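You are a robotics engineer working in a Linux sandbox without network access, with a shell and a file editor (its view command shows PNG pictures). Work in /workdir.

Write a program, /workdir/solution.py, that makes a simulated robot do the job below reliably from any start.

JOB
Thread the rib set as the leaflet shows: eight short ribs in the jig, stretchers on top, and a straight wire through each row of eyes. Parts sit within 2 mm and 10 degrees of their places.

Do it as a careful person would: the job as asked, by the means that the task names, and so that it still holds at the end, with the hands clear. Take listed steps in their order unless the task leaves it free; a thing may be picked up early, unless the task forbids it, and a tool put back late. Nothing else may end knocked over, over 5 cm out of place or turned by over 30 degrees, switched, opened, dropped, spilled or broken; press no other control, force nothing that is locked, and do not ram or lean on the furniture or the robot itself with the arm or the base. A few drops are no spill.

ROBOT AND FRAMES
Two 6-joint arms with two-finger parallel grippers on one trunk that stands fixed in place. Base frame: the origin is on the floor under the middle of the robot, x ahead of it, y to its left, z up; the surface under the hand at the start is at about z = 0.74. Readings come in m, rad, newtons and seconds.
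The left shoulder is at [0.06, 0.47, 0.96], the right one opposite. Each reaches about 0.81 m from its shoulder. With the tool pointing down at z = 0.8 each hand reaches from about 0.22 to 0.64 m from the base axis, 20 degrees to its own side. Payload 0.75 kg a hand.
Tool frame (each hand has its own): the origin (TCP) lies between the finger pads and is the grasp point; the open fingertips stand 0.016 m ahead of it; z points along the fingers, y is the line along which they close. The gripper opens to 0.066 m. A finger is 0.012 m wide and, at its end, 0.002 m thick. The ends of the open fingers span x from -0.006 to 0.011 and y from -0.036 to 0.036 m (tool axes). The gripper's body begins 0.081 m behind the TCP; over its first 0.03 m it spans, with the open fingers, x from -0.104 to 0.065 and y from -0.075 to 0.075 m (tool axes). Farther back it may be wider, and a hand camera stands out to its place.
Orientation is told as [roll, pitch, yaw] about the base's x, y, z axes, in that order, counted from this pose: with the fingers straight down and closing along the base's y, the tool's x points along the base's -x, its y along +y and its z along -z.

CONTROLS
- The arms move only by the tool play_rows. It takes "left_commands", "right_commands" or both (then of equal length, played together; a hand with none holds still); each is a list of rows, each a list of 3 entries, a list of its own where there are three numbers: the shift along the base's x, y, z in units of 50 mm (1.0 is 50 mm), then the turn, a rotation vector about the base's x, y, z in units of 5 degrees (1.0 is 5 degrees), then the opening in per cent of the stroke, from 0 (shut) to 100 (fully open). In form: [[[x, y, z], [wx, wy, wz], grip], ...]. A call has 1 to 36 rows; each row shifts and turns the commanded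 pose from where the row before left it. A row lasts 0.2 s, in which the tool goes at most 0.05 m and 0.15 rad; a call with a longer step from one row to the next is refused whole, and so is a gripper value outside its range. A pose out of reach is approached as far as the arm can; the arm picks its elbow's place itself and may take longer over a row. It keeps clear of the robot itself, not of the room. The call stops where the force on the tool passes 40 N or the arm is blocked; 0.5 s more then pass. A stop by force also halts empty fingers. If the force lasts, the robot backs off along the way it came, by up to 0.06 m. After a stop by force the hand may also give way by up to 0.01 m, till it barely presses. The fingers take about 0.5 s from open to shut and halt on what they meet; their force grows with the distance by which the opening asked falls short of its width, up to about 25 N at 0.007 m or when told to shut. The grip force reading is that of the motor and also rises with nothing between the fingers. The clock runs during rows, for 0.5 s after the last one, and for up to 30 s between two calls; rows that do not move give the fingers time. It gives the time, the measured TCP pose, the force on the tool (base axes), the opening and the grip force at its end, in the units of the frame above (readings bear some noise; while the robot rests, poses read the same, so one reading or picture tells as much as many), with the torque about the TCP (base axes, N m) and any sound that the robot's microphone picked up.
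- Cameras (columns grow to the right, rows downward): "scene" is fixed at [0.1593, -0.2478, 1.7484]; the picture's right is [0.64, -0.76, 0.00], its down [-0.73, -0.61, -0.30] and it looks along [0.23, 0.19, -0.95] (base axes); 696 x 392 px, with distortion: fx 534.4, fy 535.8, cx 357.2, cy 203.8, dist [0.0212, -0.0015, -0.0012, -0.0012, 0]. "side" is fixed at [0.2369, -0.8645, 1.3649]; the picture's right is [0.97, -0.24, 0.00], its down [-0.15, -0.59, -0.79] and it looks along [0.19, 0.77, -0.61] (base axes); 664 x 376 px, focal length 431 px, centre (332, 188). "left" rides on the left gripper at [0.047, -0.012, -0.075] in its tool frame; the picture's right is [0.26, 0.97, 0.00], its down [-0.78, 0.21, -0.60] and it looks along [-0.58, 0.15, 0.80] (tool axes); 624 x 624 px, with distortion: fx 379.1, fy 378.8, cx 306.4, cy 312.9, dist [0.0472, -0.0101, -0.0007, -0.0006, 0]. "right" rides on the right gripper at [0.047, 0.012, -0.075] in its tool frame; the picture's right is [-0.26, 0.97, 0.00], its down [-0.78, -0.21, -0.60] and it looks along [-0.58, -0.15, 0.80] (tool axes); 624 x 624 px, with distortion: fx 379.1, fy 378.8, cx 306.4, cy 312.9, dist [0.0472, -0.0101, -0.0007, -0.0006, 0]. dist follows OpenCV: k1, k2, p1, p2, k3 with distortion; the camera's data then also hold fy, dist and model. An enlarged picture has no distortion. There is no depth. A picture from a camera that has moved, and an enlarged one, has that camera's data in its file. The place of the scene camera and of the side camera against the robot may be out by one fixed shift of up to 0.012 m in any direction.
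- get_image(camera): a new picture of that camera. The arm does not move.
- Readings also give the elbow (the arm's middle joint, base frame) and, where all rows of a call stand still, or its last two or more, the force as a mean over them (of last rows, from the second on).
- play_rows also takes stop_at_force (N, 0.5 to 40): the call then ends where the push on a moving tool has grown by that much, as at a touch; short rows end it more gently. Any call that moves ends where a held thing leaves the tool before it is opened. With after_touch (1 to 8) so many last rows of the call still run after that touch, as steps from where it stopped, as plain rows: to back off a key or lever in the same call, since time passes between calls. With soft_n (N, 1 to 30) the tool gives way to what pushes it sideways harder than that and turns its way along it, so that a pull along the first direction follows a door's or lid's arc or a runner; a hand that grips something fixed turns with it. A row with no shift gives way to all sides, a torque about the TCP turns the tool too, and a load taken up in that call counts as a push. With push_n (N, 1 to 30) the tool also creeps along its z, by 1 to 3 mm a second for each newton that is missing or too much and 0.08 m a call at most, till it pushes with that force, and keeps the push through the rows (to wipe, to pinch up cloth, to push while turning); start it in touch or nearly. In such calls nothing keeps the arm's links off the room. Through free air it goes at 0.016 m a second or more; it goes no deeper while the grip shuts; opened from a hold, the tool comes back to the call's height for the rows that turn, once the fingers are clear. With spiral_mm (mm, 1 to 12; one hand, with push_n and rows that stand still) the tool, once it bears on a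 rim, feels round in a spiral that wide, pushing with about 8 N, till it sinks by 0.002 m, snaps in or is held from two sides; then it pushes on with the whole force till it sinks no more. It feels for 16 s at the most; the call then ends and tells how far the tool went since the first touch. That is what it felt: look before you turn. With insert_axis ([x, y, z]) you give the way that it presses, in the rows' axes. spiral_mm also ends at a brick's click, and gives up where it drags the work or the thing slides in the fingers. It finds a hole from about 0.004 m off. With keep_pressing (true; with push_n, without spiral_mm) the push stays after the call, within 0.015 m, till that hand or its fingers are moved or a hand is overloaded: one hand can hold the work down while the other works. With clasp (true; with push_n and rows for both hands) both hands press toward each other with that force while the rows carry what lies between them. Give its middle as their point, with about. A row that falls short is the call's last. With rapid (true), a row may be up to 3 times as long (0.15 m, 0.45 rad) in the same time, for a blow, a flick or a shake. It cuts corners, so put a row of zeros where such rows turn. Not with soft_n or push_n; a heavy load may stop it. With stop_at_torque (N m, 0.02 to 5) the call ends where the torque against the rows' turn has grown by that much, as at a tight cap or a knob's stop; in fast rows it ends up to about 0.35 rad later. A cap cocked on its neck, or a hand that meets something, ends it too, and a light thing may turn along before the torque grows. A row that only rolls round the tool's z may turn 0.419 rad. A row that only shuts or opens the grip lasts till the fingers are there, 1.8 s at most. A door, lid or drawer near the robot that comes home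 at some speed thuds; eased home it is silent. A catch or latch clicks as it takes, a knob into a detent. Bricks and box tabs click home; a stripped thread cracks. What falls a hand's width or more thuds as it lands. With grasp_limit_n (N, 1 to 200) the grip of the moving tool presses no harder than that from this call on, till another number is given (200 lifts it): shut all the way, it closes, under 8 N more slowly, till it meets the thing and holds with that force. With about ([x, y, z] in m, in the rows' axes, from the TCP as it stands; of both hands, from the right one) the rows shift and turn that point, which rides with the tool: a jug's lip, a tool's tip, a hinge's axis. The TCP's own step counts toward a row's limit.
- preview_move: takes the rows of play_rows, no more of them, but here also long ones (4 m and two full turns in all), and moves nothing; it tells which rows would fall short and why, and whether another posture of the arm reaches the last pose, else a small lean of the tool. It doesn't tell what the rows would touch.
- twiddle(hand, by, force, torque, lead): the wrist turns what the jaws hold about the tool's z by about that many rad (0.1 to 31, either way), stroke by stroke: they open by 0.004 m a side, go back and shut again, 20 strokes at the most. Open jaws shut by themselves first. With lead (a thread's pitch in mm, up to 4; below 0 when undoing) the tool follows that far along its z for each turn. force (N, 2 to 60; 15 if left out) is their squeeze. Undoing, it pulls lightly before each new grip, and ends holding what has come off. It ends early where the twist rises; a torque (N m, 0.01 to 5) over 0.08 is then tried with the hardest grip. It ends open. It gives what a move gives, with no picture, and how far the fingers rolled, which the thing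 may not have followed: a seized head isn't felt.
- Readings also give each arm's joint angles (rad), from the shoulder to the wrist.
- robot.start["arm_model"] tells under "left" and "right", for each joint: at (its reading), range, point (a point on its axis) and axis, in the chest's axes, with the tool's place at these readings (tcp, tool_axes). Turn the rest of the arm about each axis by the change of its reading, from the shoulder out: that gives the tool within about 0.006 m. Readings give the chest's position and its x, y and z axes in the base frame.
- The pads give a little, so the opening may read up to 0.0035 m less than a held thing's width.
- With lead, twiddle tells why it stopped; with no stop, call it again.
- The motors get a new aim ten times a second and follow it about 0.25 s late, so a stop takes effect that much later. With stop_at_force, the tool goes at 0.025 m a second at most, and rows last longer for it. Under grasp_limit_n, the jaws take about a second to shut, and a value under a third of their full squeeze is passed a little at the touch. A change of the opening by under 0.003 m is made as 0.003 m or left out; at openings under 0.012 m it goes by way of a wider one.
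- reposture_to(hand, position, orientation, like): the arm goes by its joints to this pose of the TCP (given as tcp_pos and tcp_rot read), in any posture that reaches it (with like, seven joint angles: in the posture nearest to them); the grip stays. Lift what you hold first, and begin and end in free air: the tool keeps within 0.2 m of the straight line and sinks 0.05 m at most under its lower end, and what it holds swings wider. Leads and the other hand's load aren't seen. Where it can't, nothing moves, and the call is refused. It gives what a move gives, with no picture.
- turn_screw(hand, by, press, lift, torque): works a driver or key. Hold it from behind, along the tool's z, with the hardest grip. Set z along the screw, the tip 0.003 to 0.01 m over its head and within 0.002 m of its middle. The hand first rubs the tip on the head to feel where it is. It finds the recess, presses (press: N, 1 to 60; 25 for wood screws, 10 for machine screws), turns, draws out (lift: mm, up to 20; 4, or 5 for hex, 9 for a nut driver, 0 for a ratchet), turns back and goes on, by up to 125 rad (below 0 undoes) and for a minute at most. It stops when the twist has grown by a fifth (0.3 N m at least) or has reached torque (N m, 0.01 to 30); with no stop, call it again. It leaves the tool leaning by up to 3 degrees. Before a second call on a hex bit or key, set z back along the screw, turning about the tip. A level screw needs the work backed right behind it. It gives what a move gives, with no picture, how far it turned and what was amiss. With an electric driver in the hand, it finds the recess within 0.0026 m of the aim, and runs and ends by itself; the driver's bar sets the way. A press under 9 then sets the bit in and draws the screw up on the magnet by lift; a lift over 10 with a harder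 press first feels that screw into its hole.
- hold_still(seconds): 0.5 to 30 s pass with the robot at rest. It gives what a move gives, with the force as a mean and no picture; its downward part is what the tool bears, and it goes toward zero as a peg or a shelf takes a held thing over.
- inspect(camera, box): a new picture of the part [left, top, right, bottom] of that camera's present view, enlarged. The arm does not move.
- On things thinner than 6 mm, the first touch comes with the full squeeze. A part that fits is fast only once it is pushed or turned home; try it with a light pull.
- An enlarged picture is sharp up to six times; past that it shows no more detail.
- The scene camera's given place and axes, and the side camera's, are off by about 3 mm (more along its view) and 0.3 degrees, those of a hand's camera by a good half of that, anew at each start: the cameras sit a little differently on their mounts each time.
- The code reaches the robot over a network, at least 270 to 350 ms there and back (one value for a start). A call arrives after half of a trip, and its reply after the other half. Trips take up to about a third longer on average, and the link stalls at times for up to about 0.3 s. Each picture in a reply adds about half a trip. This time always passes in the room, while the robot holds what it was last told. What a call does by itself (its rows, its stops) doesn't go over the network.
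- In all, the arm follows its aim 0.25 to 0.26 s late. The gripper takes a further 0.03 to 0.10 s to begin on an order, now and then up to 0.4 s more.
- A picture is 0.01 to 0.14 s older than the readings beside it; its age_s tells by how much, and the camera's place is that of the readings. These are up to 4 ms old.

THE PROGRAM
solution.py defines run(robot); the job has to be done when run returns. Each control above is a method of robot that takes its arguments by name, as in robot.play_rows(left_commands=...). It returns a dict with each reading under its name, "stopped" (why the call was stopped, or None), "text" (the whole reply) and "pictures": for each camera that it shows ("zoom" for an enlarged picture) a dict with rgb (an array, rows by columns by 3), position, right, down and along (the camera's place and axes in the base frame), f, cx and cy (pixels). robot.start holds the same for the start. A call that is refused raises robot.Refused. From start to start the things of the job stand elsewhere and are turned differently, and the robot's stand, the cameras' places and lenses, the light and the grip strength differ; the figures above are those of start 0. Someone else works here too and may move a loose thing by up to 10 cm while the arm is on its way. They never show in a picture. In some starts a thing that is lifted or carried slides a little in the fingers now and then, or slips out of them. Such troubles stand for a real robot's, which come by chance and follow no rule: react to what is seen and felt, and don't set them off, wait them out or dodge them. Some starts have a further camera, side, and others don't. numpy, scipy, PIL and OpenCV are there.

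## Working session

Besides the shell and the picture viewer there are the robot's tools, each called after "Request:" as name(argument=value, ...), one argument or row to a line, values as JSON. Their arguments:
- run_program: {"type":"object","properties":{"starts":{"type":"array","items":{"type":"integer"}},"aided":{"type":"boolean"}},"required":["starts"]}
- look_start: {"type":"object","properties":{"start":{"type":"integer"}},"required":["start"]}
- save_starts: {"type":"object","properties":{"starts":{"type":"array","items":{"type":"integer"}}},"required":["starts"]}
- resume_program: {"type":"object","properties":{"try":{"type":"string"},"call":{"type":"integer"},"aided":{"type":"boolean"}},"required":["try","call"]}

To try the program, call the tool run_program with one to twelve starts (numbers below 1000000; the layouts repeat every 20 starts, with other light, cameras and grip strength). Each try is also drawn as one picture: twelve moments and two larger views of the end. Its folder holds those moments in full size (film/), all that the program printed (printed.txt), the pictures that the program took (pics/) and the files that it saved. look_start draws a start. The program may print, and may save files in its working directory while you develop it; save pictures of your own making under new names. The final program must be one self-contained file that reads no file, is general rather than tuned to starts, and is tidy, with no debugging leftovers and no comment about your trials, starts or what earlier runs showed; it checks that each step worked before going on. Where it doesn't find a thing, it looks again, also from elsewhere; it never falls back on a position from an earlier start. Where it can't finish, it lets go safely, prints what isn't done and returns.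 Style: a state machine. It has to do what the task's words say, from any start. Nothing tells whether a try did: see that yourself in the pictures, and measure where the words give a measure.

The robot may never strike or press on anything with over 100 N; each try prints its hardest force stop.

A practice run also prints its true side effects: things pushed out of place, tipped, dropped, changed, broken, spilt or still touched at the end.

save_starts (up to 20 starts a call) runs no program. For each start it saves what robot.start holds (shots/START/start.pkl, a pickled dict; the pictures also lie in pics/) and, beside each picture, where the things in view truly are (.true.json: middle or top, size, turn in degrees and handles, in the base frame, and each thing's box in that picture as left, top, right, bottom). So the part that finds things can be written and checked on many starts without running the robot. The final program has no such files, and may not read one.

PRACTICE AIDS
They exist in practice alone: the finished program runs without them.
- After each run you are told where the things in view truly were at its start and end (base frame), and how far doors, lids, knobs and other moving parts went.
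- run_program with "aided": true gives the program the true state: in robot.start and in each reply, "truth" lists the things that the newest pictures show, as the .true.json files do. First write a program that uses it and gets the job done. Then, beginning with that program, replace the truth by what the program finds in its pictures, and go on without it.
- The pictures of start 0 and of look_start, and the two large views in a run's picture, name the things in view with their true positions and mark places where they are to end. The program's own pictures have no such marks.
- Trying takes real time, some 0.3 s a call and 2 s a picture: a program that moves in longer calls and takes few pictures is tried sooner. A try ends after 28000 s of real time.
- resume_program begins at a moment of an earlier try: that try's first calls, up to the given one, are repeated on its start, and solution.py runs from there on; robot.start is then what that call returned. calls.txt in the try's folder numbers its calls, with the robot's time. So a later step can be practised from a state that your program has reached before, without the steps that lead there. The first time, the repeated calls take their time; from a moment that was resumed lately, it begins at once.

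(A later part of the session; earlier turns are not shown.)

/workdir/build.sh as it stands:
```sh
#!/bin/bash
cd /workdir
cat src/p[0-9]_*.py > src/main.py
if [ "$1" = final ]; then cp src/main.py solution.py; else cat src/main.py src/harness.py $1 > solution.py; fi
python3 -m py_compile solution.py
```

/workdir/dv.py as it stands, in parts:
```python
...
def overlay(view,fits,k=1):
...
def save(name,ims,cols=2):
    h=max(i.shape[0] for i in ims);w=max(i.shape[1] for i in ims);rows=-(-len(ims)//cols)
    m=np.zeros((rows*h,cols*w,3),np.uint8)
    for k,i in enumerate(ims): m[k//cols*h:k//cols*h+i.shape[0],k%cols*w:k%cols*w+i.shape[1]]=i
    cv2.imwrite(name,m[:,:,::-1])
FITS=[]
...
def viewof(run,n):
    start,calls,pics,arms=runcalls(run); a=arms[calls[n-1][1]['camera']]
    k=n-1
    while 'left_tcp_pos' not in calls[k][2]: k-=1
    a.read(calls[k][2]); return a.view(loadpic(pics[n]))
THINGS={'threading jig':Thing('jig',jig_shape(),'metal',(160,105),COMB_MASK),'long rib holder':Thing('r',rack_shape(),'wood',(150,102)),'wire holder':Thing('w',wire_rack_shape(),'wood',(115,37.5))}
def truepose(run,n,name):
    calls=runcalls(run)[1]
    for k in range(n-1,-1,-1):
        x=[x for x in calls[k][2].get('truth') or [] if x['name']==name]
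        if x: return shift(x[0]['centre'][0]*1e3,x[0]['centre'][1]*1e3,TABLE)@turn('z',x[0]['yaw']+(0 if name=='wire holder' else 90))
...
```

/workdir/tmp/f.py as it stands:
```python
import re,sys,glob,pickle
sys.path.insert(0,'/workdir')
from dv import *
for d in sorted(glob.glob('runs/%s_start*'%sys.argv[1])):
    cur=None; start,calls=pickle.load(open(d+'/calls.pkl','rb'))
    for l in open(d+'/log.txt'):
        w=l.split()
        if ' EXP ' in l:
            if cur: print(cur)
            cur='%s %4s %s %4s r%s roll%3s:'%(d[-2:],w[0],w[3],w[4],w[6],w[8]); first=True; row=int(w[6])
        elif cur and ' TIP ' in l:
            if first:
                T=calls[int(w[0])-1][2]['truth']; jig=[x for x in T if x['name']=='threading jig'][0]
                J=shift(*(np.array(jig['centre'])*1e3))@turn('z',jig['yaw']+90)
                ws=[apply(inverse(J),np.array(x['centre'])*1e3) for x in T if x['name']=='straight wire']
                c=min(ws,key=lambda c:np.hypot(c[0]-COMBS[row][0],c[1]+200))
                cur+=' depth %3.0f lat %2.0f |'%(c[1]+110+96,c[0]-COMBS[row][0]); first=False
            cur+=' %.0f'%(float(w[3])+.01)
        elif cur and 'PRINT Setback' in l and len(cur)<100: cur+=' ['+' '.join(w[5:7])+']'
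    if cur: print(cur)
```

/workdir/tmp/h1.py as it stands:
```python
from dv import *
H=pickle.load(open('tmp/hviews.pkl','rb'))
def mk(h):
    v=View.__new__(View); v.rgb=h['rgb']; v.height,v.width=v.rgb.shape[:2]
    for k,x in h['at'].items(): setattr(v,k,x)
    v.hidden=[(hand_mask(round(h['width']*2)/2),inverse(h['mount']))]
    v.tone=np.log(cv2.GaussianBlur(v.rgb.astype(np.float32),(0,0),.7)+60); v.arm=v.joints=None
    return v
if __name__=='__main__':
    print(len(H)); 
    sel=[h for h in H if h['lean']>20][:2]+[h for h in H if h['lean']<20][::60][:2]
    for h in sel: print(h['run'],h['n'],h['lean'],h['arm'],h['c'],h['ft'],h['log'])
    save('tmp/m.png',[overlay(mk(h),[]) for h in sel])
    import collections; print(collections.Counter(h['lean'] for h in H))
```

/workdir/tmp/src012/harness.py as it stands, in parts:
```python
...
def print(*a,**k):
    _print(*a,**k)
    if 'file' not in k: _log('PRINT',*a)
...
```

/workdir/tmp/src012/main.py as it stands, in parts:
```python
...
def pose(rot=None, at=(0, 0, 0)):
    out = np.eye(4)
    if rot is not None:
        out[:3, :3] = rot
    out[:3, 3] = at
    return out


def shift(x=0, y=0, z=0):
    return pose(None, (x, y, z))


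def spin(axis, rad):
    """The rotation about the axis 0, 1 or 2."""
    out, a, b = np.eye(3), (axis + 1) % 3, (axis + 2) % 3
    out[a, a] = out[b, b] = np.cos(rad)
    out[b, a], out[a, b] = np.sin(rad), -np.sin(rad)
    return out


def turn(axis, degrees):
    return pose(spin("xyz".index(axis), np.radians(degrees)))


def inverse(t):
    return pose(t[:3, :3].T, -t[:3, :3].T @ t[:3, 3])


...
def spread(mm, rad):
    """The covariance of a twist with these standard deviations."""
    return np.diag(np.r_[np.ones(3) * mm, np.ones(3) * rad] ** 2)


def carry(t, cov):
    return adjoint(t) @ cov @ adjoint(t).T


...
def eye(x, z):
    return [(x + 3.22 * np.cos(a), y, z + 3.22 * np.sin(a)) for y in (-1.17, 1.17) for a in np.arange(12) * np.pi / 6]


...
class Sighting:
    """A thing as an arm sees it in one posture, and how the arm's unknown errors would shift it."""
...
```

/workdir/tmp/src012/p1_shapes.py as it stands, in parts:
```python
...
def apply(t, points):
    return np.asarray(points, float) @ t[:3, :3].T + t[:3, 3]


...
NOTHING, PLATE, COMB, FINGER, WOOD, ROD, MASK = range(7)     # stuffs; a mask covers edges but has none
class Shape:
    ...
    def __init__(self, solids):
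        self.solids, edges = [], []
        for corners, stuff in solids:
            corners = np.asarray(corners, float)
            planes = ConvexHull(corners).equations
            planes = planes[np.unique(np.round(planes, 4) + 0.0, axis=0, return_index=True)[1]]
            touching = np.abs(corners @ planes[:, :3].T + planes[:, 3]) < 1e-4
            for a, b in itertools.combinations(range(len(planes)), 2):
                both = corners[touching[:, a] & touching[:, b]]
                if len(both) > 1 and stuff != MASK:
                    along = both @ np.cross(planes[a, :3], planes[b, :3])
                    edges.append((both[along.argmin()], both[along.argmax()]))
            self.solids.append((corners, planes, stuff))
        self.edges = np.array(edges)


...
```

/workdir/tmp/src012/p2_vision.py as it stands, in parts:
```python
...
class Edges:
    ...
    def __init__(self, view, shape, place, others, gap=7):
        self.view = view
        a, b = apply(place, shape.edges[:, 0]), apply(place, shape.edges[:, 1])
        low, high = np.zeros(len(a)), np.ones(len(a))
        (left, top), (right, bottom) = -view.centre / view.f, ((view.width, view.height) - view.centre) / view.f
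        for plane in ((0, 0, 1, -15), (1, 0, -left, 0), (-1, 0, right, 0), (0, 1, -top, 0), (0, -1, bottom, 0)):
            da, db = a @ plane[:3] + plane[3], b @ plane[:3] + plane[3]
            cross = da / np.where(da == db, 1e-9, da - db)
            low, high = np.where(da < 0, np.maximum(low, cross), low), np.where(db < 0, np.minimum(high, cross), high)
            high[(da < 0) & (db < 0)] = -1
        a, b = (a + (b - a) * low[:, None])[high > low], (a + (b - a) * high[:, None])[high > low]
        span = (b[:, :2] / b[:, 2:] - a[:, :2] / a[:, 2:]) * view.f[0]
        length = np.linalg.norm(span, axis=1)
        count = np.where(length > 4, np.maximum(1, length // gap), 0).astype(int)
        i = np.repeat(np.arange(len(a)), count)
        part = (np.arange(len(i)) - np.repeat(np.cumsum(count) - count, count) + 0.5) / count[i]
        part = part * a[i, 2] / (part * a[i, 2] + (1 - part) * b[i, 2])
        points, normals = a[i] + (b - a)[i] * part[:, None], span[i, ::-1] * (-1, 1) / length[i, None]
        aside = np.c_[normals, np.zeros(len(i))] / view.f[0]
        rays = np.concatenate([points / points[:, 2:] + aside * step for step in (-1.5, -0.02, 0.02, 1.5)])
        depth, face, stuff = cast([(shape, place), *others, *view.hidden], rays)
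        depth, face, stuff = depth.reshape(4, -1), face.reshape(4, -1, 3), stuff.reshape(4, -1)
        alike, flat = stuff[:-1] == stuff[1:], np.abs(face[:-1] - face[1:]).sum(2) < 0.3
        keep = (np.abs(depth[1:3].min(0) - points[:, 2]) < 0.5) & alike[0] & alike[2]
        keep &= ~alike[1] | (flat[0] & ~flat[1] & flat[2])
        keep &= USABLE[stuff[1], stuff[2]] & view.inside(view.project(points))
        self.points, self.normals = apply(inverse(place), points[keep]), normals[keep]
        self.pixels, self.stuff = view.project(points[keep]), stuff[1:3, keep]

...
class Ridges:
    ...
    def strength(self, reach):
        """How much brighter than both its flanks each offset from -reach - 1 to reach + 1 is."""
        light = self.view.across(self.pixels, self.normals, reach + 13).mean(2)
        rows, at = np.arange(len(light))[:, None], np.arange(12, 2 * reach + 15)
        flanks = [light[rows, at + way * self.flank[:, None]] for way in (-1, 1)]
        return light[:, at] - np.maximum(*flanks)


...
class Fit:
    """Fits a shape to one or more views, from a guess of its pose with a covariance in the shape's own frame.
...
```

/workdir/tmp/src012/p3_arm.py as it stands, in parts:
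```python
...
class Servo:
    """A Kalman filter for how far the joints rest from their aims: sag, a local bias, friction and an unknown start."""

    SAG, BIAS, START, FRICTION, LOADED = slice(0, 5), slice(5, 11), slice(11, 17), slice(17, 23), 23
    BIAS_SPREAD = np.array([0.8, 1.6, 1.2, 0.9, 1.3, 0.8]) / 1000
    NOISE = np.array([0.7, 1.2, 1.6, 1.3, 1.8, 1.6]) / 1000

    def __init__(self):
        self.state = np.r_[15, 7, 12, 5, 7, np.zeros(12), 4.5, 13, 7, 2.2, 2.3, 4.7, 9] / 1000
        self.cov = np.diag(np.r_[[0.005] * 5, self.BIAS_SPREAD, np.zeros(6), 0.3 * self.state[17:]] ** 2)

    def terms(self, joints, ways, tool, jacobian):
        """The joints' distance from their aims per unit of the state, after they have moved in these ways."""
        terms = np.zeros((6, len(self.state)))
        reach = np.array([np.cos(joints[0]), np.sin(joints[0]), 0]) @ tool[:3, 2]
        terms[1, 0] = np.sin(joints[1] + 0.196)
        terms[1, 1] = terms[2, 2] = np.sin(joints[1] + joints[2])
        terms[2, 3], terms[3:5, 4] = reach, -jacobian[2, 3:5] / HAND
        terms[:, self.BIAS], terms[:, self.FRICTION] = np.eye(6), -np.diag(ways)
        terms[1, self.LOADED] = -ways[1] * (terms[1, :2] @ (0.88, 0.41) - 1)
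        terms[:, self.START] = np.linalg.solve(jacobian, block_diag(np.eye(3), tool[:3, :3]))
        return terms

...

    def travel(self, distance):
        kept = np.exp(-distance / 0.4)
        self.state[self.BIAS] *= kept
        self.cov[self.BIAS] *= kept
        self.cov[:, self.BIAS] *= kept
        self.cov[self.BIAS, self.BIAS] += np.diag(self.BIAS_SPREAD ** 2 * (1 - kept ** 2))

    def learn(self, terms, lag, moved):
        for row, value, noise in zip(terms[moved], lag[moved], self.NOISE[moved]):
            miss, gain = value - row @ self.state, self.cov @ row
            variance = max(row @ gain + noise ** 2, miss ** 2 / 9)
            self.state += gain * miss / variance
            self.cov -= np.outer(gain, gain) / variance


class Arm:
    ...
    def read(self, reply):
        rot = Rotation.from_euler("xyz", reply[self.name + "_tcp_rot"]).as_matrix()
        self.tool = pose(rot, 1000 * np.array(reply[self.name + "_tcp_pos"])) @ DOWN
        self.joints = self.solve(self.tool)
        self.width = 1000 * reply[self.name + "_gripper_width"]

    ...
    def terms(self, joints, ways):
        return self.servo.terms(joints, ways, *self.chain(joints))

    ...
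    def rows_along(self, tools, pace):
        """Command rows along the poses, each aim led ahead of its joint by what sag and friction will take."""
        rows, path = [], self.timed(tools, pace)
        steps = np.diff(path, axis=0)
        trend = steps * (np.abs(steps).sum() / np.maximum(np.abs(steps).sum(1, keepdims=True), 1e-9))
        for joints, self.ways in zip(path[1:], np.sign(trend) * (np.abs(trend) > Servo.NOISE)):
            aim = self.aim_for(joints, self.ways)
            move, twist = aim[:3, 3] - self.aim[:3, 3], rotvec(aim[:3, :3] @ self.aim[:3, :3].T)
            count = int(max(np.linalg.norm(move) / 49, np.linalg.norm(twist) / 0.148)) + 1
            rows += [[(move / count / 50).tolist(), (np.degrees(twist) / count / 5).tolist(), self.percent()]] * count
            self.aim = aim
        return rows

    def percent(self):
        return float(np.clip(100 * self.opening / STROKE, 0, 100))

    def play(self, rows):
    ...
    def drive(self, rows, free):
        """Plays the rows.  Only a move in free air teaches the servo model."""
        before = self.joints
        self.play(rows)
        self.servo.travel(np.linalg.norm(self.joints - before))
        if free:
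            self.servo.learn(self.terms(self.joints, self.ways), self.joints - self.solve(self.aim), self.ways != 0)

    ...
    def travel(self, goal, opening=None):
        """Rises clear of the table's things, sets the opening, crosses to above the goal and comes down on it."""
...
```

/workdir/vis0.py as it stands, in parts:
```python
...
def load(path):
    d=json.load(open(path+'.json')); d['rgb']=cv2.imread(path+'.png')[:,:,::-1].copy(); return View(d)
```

```bash
cd /workdir; python3 tmp/f.py 012 | cut -c1-130
```

```text
26  281 A  1.5 r0 roll 10: depth   5 lat  4 | 6 4 2 2 1 [wire catches.] 1
26  318 B -1.5 r0 roll 10: depth   6 lat -2 | 1 0 0 0 0 1 0 0 1
26  358 C  1.5 r0 roll 10: depth   8 lat  2 | 5 3 3 [wire catches.] 5
26  391 A    0 r0 roll 10: depth   5 lat  2 | 2 0 0 0 1 0 0 0 0
26  451 A -1.5 r1 roll -5: depth   6 lat -1 | -0 -0 -0 -0 -0 -0 -0 -0 2 -0
26  492 B -1.5 r1 roll -5: depth   4 lat -3 | 4 -0 -0 -0 1 1 -0 1 -1
26  529 C -1.5 r1 roll -5: depth   9 lat  1 | -0 -0 -0 -0 -0 1 -0 -0
26  567 A    0 r1 roll -5: depth   5 lat  1 | -0 -0 -0 -0 -0 -0 1 -0 -0 [wire catches.] [wire catches.]
27  222 C  1.5 r0 roll 25: depth   9 lat  2 | 1 0 0 1 0 0 0 1
27  257 A  1.5 r0 roll 25: depth   5 lat  2 | 2 3 2 2 0 2 3 3 5 6
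27  297 B  1.5 r0 roll 25: depth   4 lat  0 | 0 0 0 1 4 4 6 6 4
27  394 A    0 r0 roll 25: depth   5 lat  0 | 0 0 0 0 0 0 0 0 0
27  493 C -1.5 r1 roll -5: depth   8 lat  0 | -0 -0 1 -0 -0 -0 -0 2
27  533 A  1.5 r1 roll -5: depth   2 lat  3 | 4 2 1 3 2 [wire catches.] 3
27  568 B  1.5 r1 roll -5: depth   4 lat  1 | -0 -0 -0 -0 -0 1 -0 -0 2
27  606 A    0 r1 roll -5: depth   4 lat  0 | -0 -0 -0 -0 -0 -0 -0 -0 1
28  203 A  1.5 r0 roll 15: depth  -7 lat  3 | -4 -6 -12 -15 -15 [wire catches.] -7
28  240 B -1.5 r0 roll 15: depth   7 lat -1 | 2 0 0 0 0 0 0 0 2
28  282 C  1.5 r0 roll 15: depth   1 lat  3 | -5 -6 -5 [wire catches.] 6
28  315 A    0 r0 roll 15: depth  -2 lat  0 | -3 -5 -11 -13 -15 [wire catches.] -5
28  350 A    0 r0 roll 15: depth  -0 lat -1 | -3 -5 -12 -15 [wire catches.] -14
28  388 A    0 r0 roll 15: depth   4 lat -1 | 0 0 0 0 0 0 0 0 0
28  468 A  1.5 r1 roll-10: depth  -4 lat -0 | -3 -6 -12 -15 -16 [wire catches.] -9
28  512 B -1.5 r1 roll-10: depth   5 lat -3 | 4 -0 -0 -0 1 -0 -0 1 2
28  559 C -1.5 r1 roll-10: depth   9 lat -3 | 2 3 4 2 4 2 2 1
28  606 A    0 r1 roll-10: depth   5 lat -1 | -0 -0 1 1 1 1 1 1 1
29  233 C  1.5 r0 roll 10: depth   9 lat  2 | 1 1 0 0 0 0 0 2
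29  271 A -1.5 r0 roll 10: depth   8 lat  0 | 0 0 0 0 0 0 0 0 0 0
29  310 B  1.5 r0 roll 10: depth   7 lat  0 | 0 0 0 0 0 0 0 0 4
29  348 A    0 r0 roll 10: depth   8 lat  0 | 0 0 0 0 0 0 0 0 0
29  404 C -1.5 r1 roll-10: depth   9 lat  0 | -0 -0 -0 1 -0 1 1 1
29  442 A -1.5 r1 roll-10: depth   6 lat -1 | -0 1 -0 -0 -0 2 1 1 1 1
29  487 B -1.5 r1 roll-10: depth   7 lat  0 | -0 1 -0 -0 1 -0 1 1 1
29  530 A    0 r1 roll-10: depth   5 lat  2 | 1 1 1 3 -2 [wire catches.] 1
29  567 A    0 r1 roll-10: depth   6 lat  2 | 3 4 4 2 1 1 -0 -0 -0 [wire is]
31  270 C  1.5 r0 roll 15: depth  -3 lat  2 | -2 -5 -5 [wire catches.] 1
31  305 B -1.5 r0 roll 15: depth   5 lat -3 | 0 0 0 0 0 0 0 0 1
31  344 A  1.5 r0 roll 15: depth   7 lat  2 | 0 0 0 0 0 0 0 0 0 2
31  385 A    0 r0 roll 15: depth   0 lat  1 | -1 -5 -10 -15 -15 [wire catches.] -7
31  421 A    0 r0 roll 15: depth  -2 lat  2 | -2 -5 -11 -14 -13 -15 [wire catches.] -16
31  456 A    0 r0 roll 15: depth   7 lat  1 | 0 0 0 0 1 0 1 [wire catches.] 2
31  522 A    0 r0 roll 15: depth   7 lat -2 | 0 0 0 0 1 0 0 0 0
31  603 C -1.5 r1 roll -5: depth   0 lat -2 | -5 -5 -5 [wire catches.] 1
31  648 B  1.5 r1 roll -5: depth   9 lat -2 | -0 -0 -0 -0 1 1 1 -0 -0
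31  698 A  1.5 r1 roll -5: depth   8 lat  0 | -0 -0 -0 -0 -0 -0 1 -0 -0 1
31  751 A    0 r1 roll -5: depth   8 lat -1 | -0 -0 -0 -0 1 1 -0 -0 1
32  279 A  1.5 r0 roll  0: depth   8 lat  1 | 0 0 0 0 0 1 0 0 0 2
32  320 C  1.5 r0 roll  0: depth   6 lat  1 | 0 0 0 0 0 0 0 3
32  358 B -1.5 r0 roll  0: depth  -4 lat -4 | -1 -9 -13 -16 [wire catches.] -11
32  395 A    0 r0 roll  0: depth  -3 lat  0 | -2 -6 -11 -15 -16 [wire catches.] -13
32  432 A    0 r0 roll  0: depth   5 lat  1 | 0 0 0 0 0 0 0 0 0
32  485 A  1.5 r1 roll-10: depth  15 lat  2 | 3 4 4 4 4 4 4 4 5 6
32  524 C  1.5 r1 roll-10: depth  21 lat  2 | 4 3 4 4 4 4 4 4
32  560 B  1.5 r1 roll-10: depth  20 lat  0 | 4 4 4 4 4 4 4 4 5
32  597 A    0 r1 roll-10: depth  20 lat  1 | 4 4 4 4 4 4 4 4 4 [wire has] [wire has] [wire has] [wire has]
33  227 B  1.5 r0 roll  5: depth   3 lat  0 | 0 0 3 0 [wire catches.] 2
33  264 C -1.5 r0 roll  5: depth   7 lat -1 | 0 0 0 0 0 0 0 2
33  300 A -1.5 r0 roll  5: depth   5 lat  0 | 0 0 0 0 0 0 0 0 0 3
33  344 A    0 r0 roll  5: depth   5 lat  0 | 0 0 0 0 0 0 0 0 0
33  406 B  1.5 r1 roll-10: depth   6 lat  0 | -0 -0 -0 -0 1 -0 1 -0 1
33  444 C -1.5 r1 roll-10: depth   8 lat -1 | -0 -0 1 1 -0 -0 1 1
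33  481 A  1.5 r1 roll-10: depth   4 lat  2 | -0 -0 -0 -0 1 -0 -0 -0 -0 1
33  519 A    0 r1 roll-10: depth   5 lat  1 | -0 -0 -0 -0 -0 -0 -0 1 -0
34  338 B -1.5 r0 roll  0: depth   5 lat -1 | 0 0 0 0 0 0 0 0 1
34  374 A -1.5 r0 roll  0: depth   6 lat  4 | 6 [wire catches.] 5
34  408 C  1.5 r0 roll  0: depth   9 lat  3 | 3 2 0 0 0 0 0 0
34  445 A    0 r0 roll  0: depth   4 lat  1 | 0 0 0 0 0 0 0 0 0
34  502 B  1.5 r1 roll-10: depth   6 lat  0 | -0 -0 -0 1 -0 1 -0 -0 1
34  541 A -1.5 r1 roll-10: depth   5 lat  0 | -0 -0 -0 -0 1 -0 1 1 1 1
34  580 C  1.5 r1 roll-10: depth   8 lat  3 | 3 2 3 4 4 3 3 2
34  621 A    0 r1 roll-10: depth   5 lat  1 | -0 -0 -0 -0 -0 1 -0 -0 -0
35  225 A  1.5 r0 roll 20: depth  -4 lat  3 | -1 -4 -10 -13 -16 -16 [wire catches.] -17
35  261 B  1.5 r0 roll 20: depth  -4 lat  0 | -2 -9 -12 -13 -16 [wire catches.] -17
35  302 C  1.5 r0 roll 20: depth  18 lat  1 | 0 0 0 0 0 0 0 1
35  340 A    0 r0 roll 20: depth   2 lat  1 | 0 0 0 0 0 0 0 0 0
35  413 A  1.5 r1 roll -5: depth  -3 lat  2 | -3 -6 -13 -16 -18 [wire catches.] -11
35  448 B -1.5 r1 roll -5: depth   6 lat -1 | -0 -0 -0 -0 -0 -0 -0 -0 1
35  486 C  1.5 r1 roll -5: depth  10 lat  3 | 3 1 1 2 4 4 4 3
35  525 A    0 r1 roll -5: depth   6 lat  0 | -0 -0 -0 -0 -0 1 1 -0 1
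```

```bash
cd /workdir; grep -h "PRINT Setback" runs/01[012]_*/log.txt | cut -d: -f2- | sort | uniq -c | sort -rn; grep -il "slipp\|thud" runs/*/log.txt; for r in 24 30; do echo == $r; grep -n "STATE\|PRINT\| fit \|sight" runs/012_start$r/log.txt | grep -B7 "PRINT Setback" | cut -d: -f2- | cut -c1-130 | head -24; done
```

```text
     39  the wire has left its groove.
     33  a rib is missing.
     31  no arm can bring a rib to the next slot.
     29  the rib is not where it was.
     24  the wire catches.
     21  the jig is not to be found.
      9  the rib is not seated.
      2  the rib does not show between the fingers.
      1  the wire is not where it was.
      1  the jig is not where it was.
== 24
 138  378.1   fit 53 n 177 share 0.85 weak 0.28 [1.09 -0.17 -0.42 |1.3 -5.3 5.0] sd [0.19 0.25 0.14 |2.1 0.8 2.0]
 138  378.1   sight rib holder ok
 138  378.1   fit RIB n 73 share 0.45 weak 0.39 [0.00 -0.23 -0.25 |33.1 -0.6 0.8] sd [1.00 0.10 0.49 |11.2 3.0 1.0]
 141  383.0   fit 53 n 146 share 0.70 weak 0.42 [-0.63 0.19 -0.32 |1.5 2.1 -2.5] sd [0.09 0.28 0.10 |2.0 0.8 2.5]
 141  383.0   fit 53 n 144 share 0.70 weak 0.36 [-0.63 0.02 -0.28 |0.3 1.7 -4.1] sd [0.09 0.34 0.11 |2.5 0.9 3.1]
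 141  383.0   sight rib holder ok
 141  383.0   fit RIB n 77 share 0.42 weak 0.15 [0.02 0.64 -1.04 |47.7 -2.7 -3.5] sd [1.00 0.14 0.44 |12.1 2.8 1.1]
 141  383.0 PRINT Setback: the rib is not where it was.
--
 154  430.2   fit RIB n 209 share 0.20 weak 0.01 [-0.00 -0.13 2.82 |32.9 0.4 -0.1] sd [1.00 0.36 0.31 |55.7 4.0 4.6]
 154  430.2 STATE choose slot 5 [('l', -65, 35)] real 593
 154  430.2 STATE take_rib slot 5 [('l', -65, 35)] real 593
 157  443.2   fit 53 n 176 share 0.87 weak 0.29 [0.23 0.14 -0.15 |0.7 -1.2 -0.2] sd [0.18 0.19 0.13 |1.4 0.8 1.4]
 157  443.2   fit 53 n 181 share 0.87 weak 0.23 [0.16 0.98 -0.10 |1.2 -0.9 0.1] sd [0.17 0.21 0.13 |1.7 0.7 1.8]
 157  443.2   sight rib holder ok
 157  443.2   fit RIB n 79 share 0.40 weak 0.28 [0.00 -0.21 -0.24 |14.2 -0.4 -1.5] sd [1.00 0.11 0.49 |13.0 3.0 1.0]
 157  443.2 PRINT Setback: the rib is not where it was.
--
 170  489.9   fit RIB n 211 share 0.19 weak 0.01 [-0.00 -0.32 3.17 |16.9 -3.9 -5.5] sd [1.00 0.29 0.27 |56.9 2.9 3.2]
 170  489.9 STATE choose slot 5 [('l', -65, 35)] real 659
 170  489.9 STATE take_rib slot 5 [('l', -65, 35)] real 659
 173  502.6   fit 53 n 175 share 0.88 weak 0.35 [0.34 -0.30 -0.00 |-0.1 -0.8 0.2] sd [0.17 0.18 0.13 |1.4 0.7 1.3]
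 173  502.6   fit 53 n 177 share 0.88 weak 0.33 [0.37 -0.32 -0.03 |0.1 -0.9 0.4] sd [0.17 0.19 0.13 |1.5 0.7 1.5]
 173  502.6   sight rib holder ok
== 30
  20   72.5   fit 98 n 369 share 0.64 weak 0.28 [-2.62 -18.68 -4.43 |-5.9 51.3 -42.7] sd [0.10 0.09 0.09 |1.3 1.3 1.1]
  20   72.5   sight jig FAILED
  26   94.5   fit 98 n 372 share 0.63 weak 0.27 [-2.92 -19.02 -4.54 |-7.5 51.5 -43.6] sd [0.10 0.09 0.09 |1.3 1.3 1.1]
  26   94.5   fit 98 n 372 share 0.63 weak 0.27 [-2.92 -19.00 -4.55 |-7.5 51.5 -43.6] sd [0.10 0.09 0.09 |1.3 1.3 1.1]
  26   94.5   fit 98 n 373 share 0.63 weak 0.27 [-2.93 -19.09 -4.53 |-7.2 51.5 -43.5] sd [0.10 0.09 0.09 |1.3 1.3 1.1]
  26   94.5   fit 98 n 373 share 0.63 weak 0.29 [-2.94 -19.21 -4.50 |-6.8 51.3 -43.4] sd [0.10 0.09 0.09 |1.3 1.3 1.1]
  26   94.5   sight jig FAILED
  26   94.5 PRINT Setback: the jig is not to be found.
--
  45  157.9   fit 98 n 371 share 0.64 weak 0.28 [-2.66 -18.91 -4.35 |-6.4 51.7 -43.5] sd [0.10 0.09 0.09 |1.4 1.3 1.1]
  45  157.9   sight jig FAILED
  51  179.7   fit 98 n 372 share 0.65 weak 0.31 [-2.67 -19.08 -4.61 |-7.3 53.4 -43.5] sd [0.10 0.09 0.09 |1.3 1.3 1.0]
  51  179.7   fit 98 n 372 share 0.65 weak 0.28 [-2.66 -18.90 -4.67 |-7.8 53.4 -43.8] sd [0.10 0.09 0.09 |1.3 1.3 1.1]
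  51  179.7   fit 98 n 372 share 0.65 weak 0.28 [-2.67 -18.93 -4.66 |-7.7 53.5 -43.7] sd [0.10 0.09 0.09 |1.3 1.3 1.1]
  51  179.7   fit 98 n 372 share 0.65 weak 0.29 [-2.67 -18.99 -4.64 |-7.4 53.4 -43.7] sd [0.10 0.09 0.09 |1.3 1.3 1.1]
  51  179.7   sight jig FAILED
  51  179.7 PRINT Setback: the jig is not to be found.
--
  70  243.2   fit 98 n 370 share 0.62 weak 0.26 [-2.12 -18.53 -3.32 |-5.3 50.0 -44.7] sd [0.10 0.10 0.09 |1.4 1.3 1.1]
  70  243.2   sight jig FAILED
  76  264.7   fit 98 n 371 share 0.64 weak 0.27 [-2.56 -18.67 -3.95 |-6.4 52.1 -45.2] sd [0.10 0.09 0.09 |1.4 1.3 1.1]
  76  264.7   fit 98 n 370 share 0.63 weak 0.27 [-2.58 -18.74 -3.93 |-6.1 52.0 -45.2] sd [0.10 0.09 0.09 |1.4 1.3 1.1]
  76  264.7   fit 98 n 370 share 0.64 weak 0.27 [-2.57 -18.74 -3.93 |-6.2 52.1 -45.2] sd [0.10 0.09 0.09 |1.4 1.3 1.1]
  76  264.7   fit 98 n 370 share 0.63 weak 0.27 [-2.57 -18.67 -3.95 |-6.4 52.1 -45.2] sd [0.10 0.09 0.09 |1.4 1.3 1.1]
```

```bash
cd /workdir; cat > tmp/ed1.py <<'E'
import re
def sub(path,*pairs):
    s=open(path).read()
    for a,b in zip(pairs[::2],pairs[1::2]):
        assert s.count(a)==1,(path,s.count(a),a)
        s=s.replace(a,b)
    open(path,'w').write(s)
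E
cat > tmp/e1.py <<'E'
exec(open('tmp/ed1.py').read())
sub('src/p2_vision.py',
'''reach + 13).mean(2)''','''reach + 13) @ (-0.5, 0, 1.5)     # steel is bluer than wood''')
sub('src/p3_arm.py',
'''rest from their aims: sag, a local bias, friction and an unknown start."""

    SAG, BIAS, START, FRICTION, LOADED = slice(0, 5), slice(5, 11), slice(11, 17), slice(17, 23), 23
    BIAS_SPREAD = np.array([0.8, 1.6, 1.2, 0.9, 1.3, 0.8]) / 1000
    NOISE = np.array([0.7, 1.2, 1.6, 1.3, 1.8, 1.6]) / 1000
''','''rest from their aims: sag, an unknown start and friction."""

    START, FRICTION, LOADED = slice(5, 11), slice(11, 17), 17
    LEAST_STEP = np.array([0.7, 1.2, 1.6, 1.3, 1.8, 1.6]) / 1000    # for which a joint is worth moving
''',
'np.zeros(12), 4.5','np.zeros(6), 4.5',
'[0.005] * 5, self.BIAS_SPREAD, np.zeros(6), 0.3 * self.state[17:]]','[0.005] * 5, np.zeros(6), 0.3 * self.state[11:]]',
'terms[:, self.BIAS], terms[:, self.FRICTION] = np.eye(6), -np.diag(ways)','terms[:, self.FRICTION] = -np.diag(ways)',
'''    def travel(self, distance):
        kept = np.exp(-distance / 0.4)
        self.state[self.BIAS] *= kept
        self.cov[self.BIAS] *= kept
        self.cov[:, self.BIAS] *= kept
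        self.cov[self.BIAS, self.BIAS] += np.diag(self.BIAS_SPREAD ** 2 * (1 - kept ** 2))

    def learn(self, terms, lag, moved):
        for row, value, noise in zip(terms[moved], lag[moved], self.NOISE[moved]):''',
'''    def learn(self, terms, lag, moved):
        self.cov[self.START, self.START] += spread(0, 0.001)
        for row, value, noise in zip(terms[moved], lag[moved], 2.5 * self.LEAST_STEP[moved]):''',
'Servo.NOISE','Servo.LEAST_STEP',
'''            rows += [[(move / count / 50).tolist(), (np.degrees(twist) / count / 5).tolist(), self.percent()]] * count
            self.aim = aim
''','''            move, degrees = np.round(move / count, 1), np.round(np.degrees(twist) / count, 2)   # as the robot takes them
            rows += [[(move / 50).tolist(), (degrees / 5).tolist(), self.percent()]] * count
            self.aim = pose(Rotation.from_rotvec(np.radians(count * degrees)).as_matrix() @ self.aim[:3, :3],
                            self.aim[:3, 3] + count * move)
''',
'''        before = self.joints
        self.play(rows)
        self.servo.travel(np.linalg.norm(self.joints - before))
''','''        self.play(rows)
''')
E
python3 tmp/e1.py; ./build.sh
cat > tmp/v1.py <<'E'
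from dv import *
# slanting views of jig and holders, with well-fitted poses
import re
out=[]
for d in sorted(glob.glob('runs/012_start*')+glob.glob('runs/011_start*')):
    run=os.path.basename(d); L=open(d+'/log.txt').read().split('\n'); st=''; cnt={}
    for i,l in enumerate(L):
        w=l.split()
        if ' STATE ' in l: st=w[3]
        if len(w)>3 and w[2]=='sight' and st in('survey','take_wire'):
            name={'jig':'threading jig','rib':'long rib holder','wire':'wire holder'}[w[3]]
            cnt[name]=cnt.get(name,0)+1
            if cnt[name]>2: continue
            v=viewof(run,int(w[0])); P=truepose(run,int(w[0]),name); fr=inverse(v.place)@P; near=inverse(P)@v.place
            fits=[Fit(THINGS[name].shape,[(v,fr)],np.eye(4),carry(near,spread(9,.05)),seed=s) for s in range(3)]
            f=max(fits,key=lambda f:f.share); FITS.clear()
            out.append(dict(run=run,n=int(w[0]),name=name,rgb=v.rgb,at={k:getattr(v,k) for k in('f','centre','dist','place')},mount=v.arm.mount.copy(),width=v.arm.width,fr=fr@f.pose,share=f.share,weak=f.weakest))
pickle.dump(out,open('tmp/sviews.pkl','wb')); print(len(out))
for nm in THINGS:
    x=np.array([(o['share'],o['weak']) for o in out if o['name']==nm]); print(nm,len(x),np.sort(x[:,0])[:8],np.sort(x[:,1])[:8])
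E
time python3 - < tmp/v1.py
```

```text
121
threading jig 46 [0.61 0.63 0.64 0.66 0.69 0.7  0.7  0.7 ] [0.26 0.27 0.32 0.46 0.48 0.5  0.51 0.55]
long rib holder 41 [0.77 0.77 0.77 0.8  0.81 0.82 0.83 0.84] [0.56 0.59 0.6  0.61 0.62 0.62 0.64 0.65]
wire holder 34 [0.83 0.84 0.85 0.85 0.86 0.86 0.87 0.88] [0.66 0.71 0.75 0.77 0.77 0.79 0.79 0.8 ]
real	1m21.439s
user	2m34.949s
sys	0m1.233s
```

```bash
cd /workdir; cat > tmp/v2.py <<'E'
from dv import *
exec(open('tmp/h1.py').read().split('if __name__')[0])
S=pickle.load(open('tmp/sviews.pkl','rb')); rng=np.random.default_rng(0)
for nm in THINGS:
    T=[];W=[]
    for o in S:
        if o['name']!=nm: continue
        v=mk(o); T.append((o['share'],o['weak']))
        for k in range(4):
            d=[(0,22,0),(0,-22,0)][k] if k<2 else (*(rng.uniform(40,100)*spin(2,rng.uniform(0,7))[:2,0]),rng.uniform(-10,10))
            g=shift(d[0],d[1])@turn('z',d[2])
            f=Fit(THINGS[nm].shape,[(v,o['fr']@g)],np.eye(4),spread(2,.01)+Sighting.SLIDE*(2 if k<2 else 12)**2); FITS.clear()
            if np.linalg.norm((g@f.pose)[:3,3])>6: W.append((f.share,f.weakest))
    T=np.array(T);W=np.array(W); print(nm,'true',T[np.argsort(T[:,1])[:4]].tolist()); print(' wrong',len(W),np.round(W[np.argsort(-W[:,0])[:5]],2).tolist(),np.round(W[np.argsort(-W[:,1])[:5]],2).tolist())
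E
time python3 - < tmp/v2.py
```

```text
threading jig true [[0.6335024926671422, 0.2631929996831466], [0.6407682919992521, 0.27127695417512854], [0.6099216846933236, 0.31510374237981237], [0.696048546902394, 0.4612533578194881]]
 wrong 172 [[0.66, 0.13], [0.66, 0.18], [0.65, 0.15], [0.65, 0.17], [0.64, 0.14]] [[0.48, 0.27], [0.56, 0.24], [0.5, 0.24], [0.45, 0.22], [0.55, 0.19]]
long rib holder true [[0.818256513057879, 0.5591031745190416], [0.7697422679349958, 0.5858744842467112], [0.8120524948862254, 0.5950543238199411], [0.7654248294113605, 0.6125720415524977]]
 wrong 157 [[0.66, 0.41], [0.66, 0.25], [0.63, 0.4], [0.63, 0.38], [0.63, 0.04]] [[0.66, 0.41], [0.61, 0.4], [0.63, 0.4], [0.56, 0.38], [0.59, 0.38]]
wire holder true [[0.8427719956149491, 0.659097832222875], [0.8656844751704521, 0.7106522579735168], [0.9089963917310584, 0.7487605602714161], [0.8478299413729106, 0.7708418717868446]]
 wrong 131 [[0.71, 0.01], [0.7, 0.06], [0.69, 0.05], [0.65, 0.0], [0.65, 0.04]] [[0.4, 0.09], [0.39, 0.09], [0.39, 0.09], [0.36, 0.09], [0.38, 0.09]]
real	1m1.158s
user	1m59.439s
sys	0m0.493s
```

```bash
cd /workdir; cat > tmp/v3.py <<'E'
from dv import *
exec(open('tmp/h1.py').read().split('if __name__')[0])
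S=pickle.load(open('tmp/sviews.pkl','rb'))
J=sorted([o for o in S if o['name']=='threading jig'],key=lambda o:o['weak'])[:4]; ims=[]
for o in J:
    v=mk(o); f=Fit(THINGS[o['name']].shape,[(v,o['fr'])],np.eye(4),spread(1,.005)); print(o['run'],o['n'],f.share,f.weakest); ims.append(overlay(v,[f]))
save('tmp/m.png',ims)
E
python3 - < tmp/v3.py
```

```text
012_start30 10 0.6332646185977407 0.2945004197634912
012_start30 3 0.6396212227302441 0.2815182711494169
012_start25 6 0.6102672313195489 0.32855083229414267
012_start34 6 0.6959903701117214 0.4658921653261996
```

View /workdir/tmp/m.png

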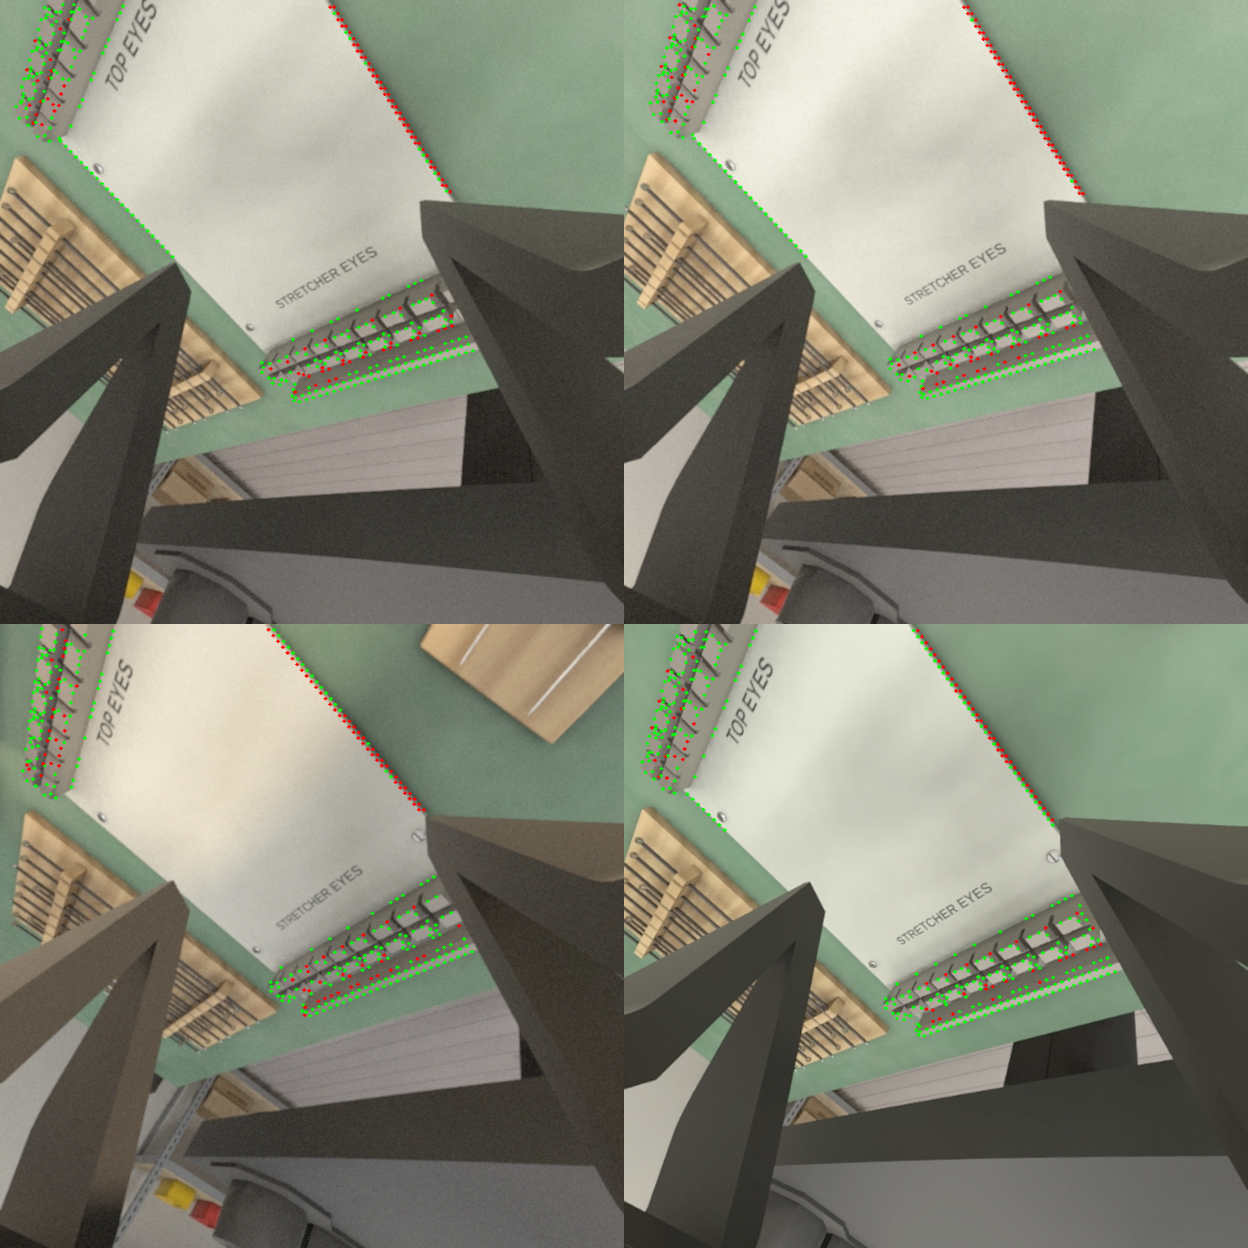

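```bash
cd /workdir; cat > tmp/e2.py <<'E'
exec(open('tmp/ed1.py').read())
sub('src/p1_shapes.py',
'self.solids, edges = [], []','self.solids, edges, margins = [], [], []',
'''both[along.argmax()]))
''','''both[along.argmax()]))
                    margins.append(4.5 if stuff == PLATE else 1.5)      # pixels that have to be free of other edges
''',
'self.edges = np.array(edges)','self.edges, self.margins = np.array(edges), np.array(margins)')
sub('src/p2_vision.py',
'''        rays = np.concatenate([points / points[:, 2:] + aside * step for step in (-1.5, -0.02, 0.02, 1.5)])
''','''        margin = shape.margins[high > low][i, None]
        rays = np.concatenate([points / points[:, 2:] + aside * step for step in (-margin, -0.02, 0.02, margin)])
''')
E
python3 tmp/e2.py; ./build.sh
cat > tmp/v2.py <<'E'
from dv import *
exec(open('tmp/h1.py').read().split('if __name__')[0])
S=pickle.load(open('tmp/sviews.pkl','rb')); rng=np.random.default_rng(0)
for nm in ['threading jig']:
    T=[];W=[]
    for o in S:
        if o['name']!=nm: continue
        v=mk(o); f=Fit(THINGS[nm].shape,[(v,o['fr'])],np.eye(4),spread(2,.01)); T.append((f.share,f.weakest,np.linalg.norm(f.pose[:3,3])))
        for k in range(4):
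            d=[(0,22,0),(0,-22,0)][k] if k<2 else (*(rng.uniform(40,100)*spin(2,rng.uniform(0,7))[:2,0]),rng.uniform(-10,10))
            g=shift(d[0],d[1])@turn('z',d[2])
            f=Fit(THINGS[nm].shape,[(v,o['fr']@g)],np.eye(4),spread(2,.01)+Sighting.SLIDE*(2 if k<2 else 12)**2); FITS.clear()
            if np.linalg.norm((g@f.pose)[:3,3])>6: W.append((f.share,f.weakest))
    T=np.array(T);W=np.array(W); print(nm,'true',np.round(T[np.argsort(T[:,1])[:6]],2).tolist(),np.sort(T[:,0])[:5]); print(' wrong',len(W),np.round(W[np.argsort(-W[:,0])[:5]],2).tolist(),np.round(W[np.argsort(-W[:,1])[:5]],2).tolist())
E
time python3 - < tmp/v2.py
```

```text
threading jig true [[0.64, 0.19, 0.64], [0.68, 0.26, 0.29], [0.65, 0.27, 1.45], [0.68, 0.3, 0.58], [0.73, 0.32, 0.31], [0.65, 0.33, 1.73]] [0.6  0.63 0.64 0.64 0.64]
 wrong 172 [[0.77, 0.23], [0.76, 0.29], [0.76, 0.26], [0.75, 0.28], [0.75, 0.26]] [[0.76, 0.29], [0.67, 0.28], [0.75, 0.28], [0.68, 0.28], [0.7, 0.28]]
real	0m40.176s
user	1m17.841s
sys	0m0.578s
```

```bash
cd /workdir; sed -i 's/margins.append(4.5 if stuff == PLATE else 1.5)     /margins.append(1.5 if both[:, 2].any() else 6.0)/' src/p1_shapes.py; grep -n "margins.append" src/p1_shapes.py; ./build.sh; python3 - < tmp/v2.py
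```

```text
125:                    margins.append(1.5 if both[:, 2].any() else 6.0) # pixels that have to be free of other edges
threading jig true [[0.63, 0.28, 0.12], [0.64, 0.29, 0.14], [0.61, 0.32, 0.01], [0.7, 0.47, 0.01], [0.66, 0.48, 0.0], [0.7, 0.5, 0.01]] [0.61 0.63 0.64 0.66 0.69]
 wrong 173 [[0.66, 0.13], [0.66, 0.18], [0.65, 0.15], [0.65, 0.17], [0.64, 0.14]] [[0.48, 0.27], [0.56, 0.24], [0.5, 0.24], [0.41, 0.23], [0.45, 0.22]]
```

```bash
cd /workdir; sed -i 's/keep &= ~alike\[1\] | (flat\[0\]/keep \&= (~alike[1] \& (margin[:, 0] < 2)) | (flat[0]/' src/p2_vision.py; grep -n "keep &= (~alike" src/p2_vision.py; ./build.sh; python3 - < tmp/v2.py;  sed -i 's/margins.append(1.5 if both\[:, 2\].any() else 6.0)/margins.append(4.5 if stuff == PLATE else 1.5)/' src/p1_shapes.py; ./build.sh; python3 - < tmp/v2.py
```

```text
124:        keep &= (~alike[1] & (margin[:, 0] < 2)) | (flat[0] & ~flat[1] & flat[2])
threading jig true [[0.66, 0.45, 0.33], [0.69, 0.58, 0.42], [0.73, 0.58, 0.01], [0.69, 0.6, 0.43], [0.76, 0.64, 0.01], [0.78, 0.64, 0.02]] [0.66 0.69 0.69 0.73 0.76]
 wrong 174 [[0.72, 0.22], [0.71, 0.28], [0.71, 0.25], [0.71, 0.24], [0.7, 0.26]] [[0.63, 0.29], [0.71, 0.28], [0.7, 0.27], [0.62, 0.27], [0.65, 0.26]]
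threading jig true [[0.76, 0.6, 0.14], [0.7, 0.61, 0.09], [0.73, 0.61, 0.38], [0.73, 0.62, 0.02], [0.76, 0.64, 0.01], [0.71, 0.64, 0.02]] [0.7  0.71 0.73 0.73 0.73]
 wrong 181 [[0.86, 0.7], [0.85, 0.68], [0.84, 0.64], [0.83, 0.76], [0.83, 0.69]] [[0.83, 0.76], [0.82, 0.74], [0.82, 0.71], [0.78, 0.7], [0.86, 0.7]]
```

```bash
cd /workdir; cp tmp/src012/p1_shapes.py src/p1_shapes.py; cat > tmp/e3.py <<'E'
exec(open('tmp/ed1.py').read())
sub('src/p2_vision.py',
'''        margin = shape.margins[high > low][i, None]
        rays = np.concatenate([points / points[:, 2:] + aside * step for step in (-margin, -0.02, 0.02, margin)])
''','''        at_foot = np.abs(apply(inverse(place), points)[:, 2]) < 1e-6
        margin = np.where(at_foot, 6, 1.5)[:, None]     # a board's lower edge blurs into its upper one
        rays = np.concatenate([points / points[:, 2:] + aside * step for step in (-margin, -0.02, 0.02, margin)])
''',
'(~alike[1] & (margin[:, 0] < 2))','(~alike[1] & ~at_foot)')
E
python3 tmp/e3.py; ./build.sh; sed -i "s/for nm in \['threading jig'\]/for nm in THINGS/" tmp/v2.py; python3 - < tmp/v2.py
python3 - <<'E'
import glob,pickle,numpy as np
for d in sorted(glob.glob('runs/01[012]_*')):
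    start,calls=pickle.load(open(d+'/calls.pkl','rb')); last={}
    for n,c in enumerate(calls,1):
        for x in c[2].get('truth') or []:
            if x['name'] in('threading jig','long rib holder','wire holder'):
                p=np.array(x['centre'])*1e3
                if x['name'] in last and np.abs(p-last[x['name']]).max()>3: print(d,n,x['name'],last[x['name']],p,x['yaw'])
                last[x['name']]=p
E
```

```text
threading jig true [[0.66, 0.45, 0.33], [0.69, 0.58, 0.42], [0.73, 0.58, 0.01], [0.69, 0.6, 0.43], [0.76, 0.64, 0.01], [0.78, 0.64, 0.02]] [0.66 0.69 0.69 0.73 0.76]
 wrong 174 [[0.72, 0.22], [0.71, 0.28], [0.71, 0.25], [0.71, 0.24], [0.7, 0.26]] [[0.63, 0.29], [0.71, 0.28], [0.7, 0.27], [0.62, 0.27], [0.65, 0.26]]
long rib holder true [[0.79, 0.55, 0.11], [0.73, 0.58, 0.08], [0.78, 0.6, 0.06], [0.84, 0.61, 0.02], [0.74, 0.62, 0.11], [0.77, 0.64, 0.13]] [0.73 0.74 0.77 0.77 0.78]
 wrong 158 [[0.83, 0.55], [0.8, 0.5], [0.75, 0.49], [0.74, 0.48], [0.74, 0.54]] [[0.83, 0.55], [0.74, 0.54], [0.8, 0.5], [0.75, 0.49], [0.7, 0.48]]
wire holder true [[0.88, 0.71, 0.18], [0.87, 0.71, 0.13], [0.91, 0.76, 0.02], [0.89, 0.77, 0.18], [0.88, 0.78, 0.15], [0.9, 0.81, 0.17]] [0.87 0.88 0.88 0.89 0.9 ]
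 wrong 132 [[0.64, 0.05], [0.63, 0.05], [0.62, 0.03], [0.6, 0.01], [0.6, 0.02]] [[0.53, 0.14], [0.48, 0.14], [0.49, 0.14], [0.5, 0.13], [0.5, 0.13]]
runs/012_start24 41 long rib holder [410. 196. 754.] [409. 196. 760.] -90.0
runs/012_start24 42 long rib holder [409. 196. 760.] [409. 196. 754.] -90.0
runs/012_start33 90 long rib holder [416. 241. 754.] [415. 242. 760.] -86.0
runs/012_start33 91 long rib holder [415. 242. 760.] [416. 241. 754.] -87.0
```

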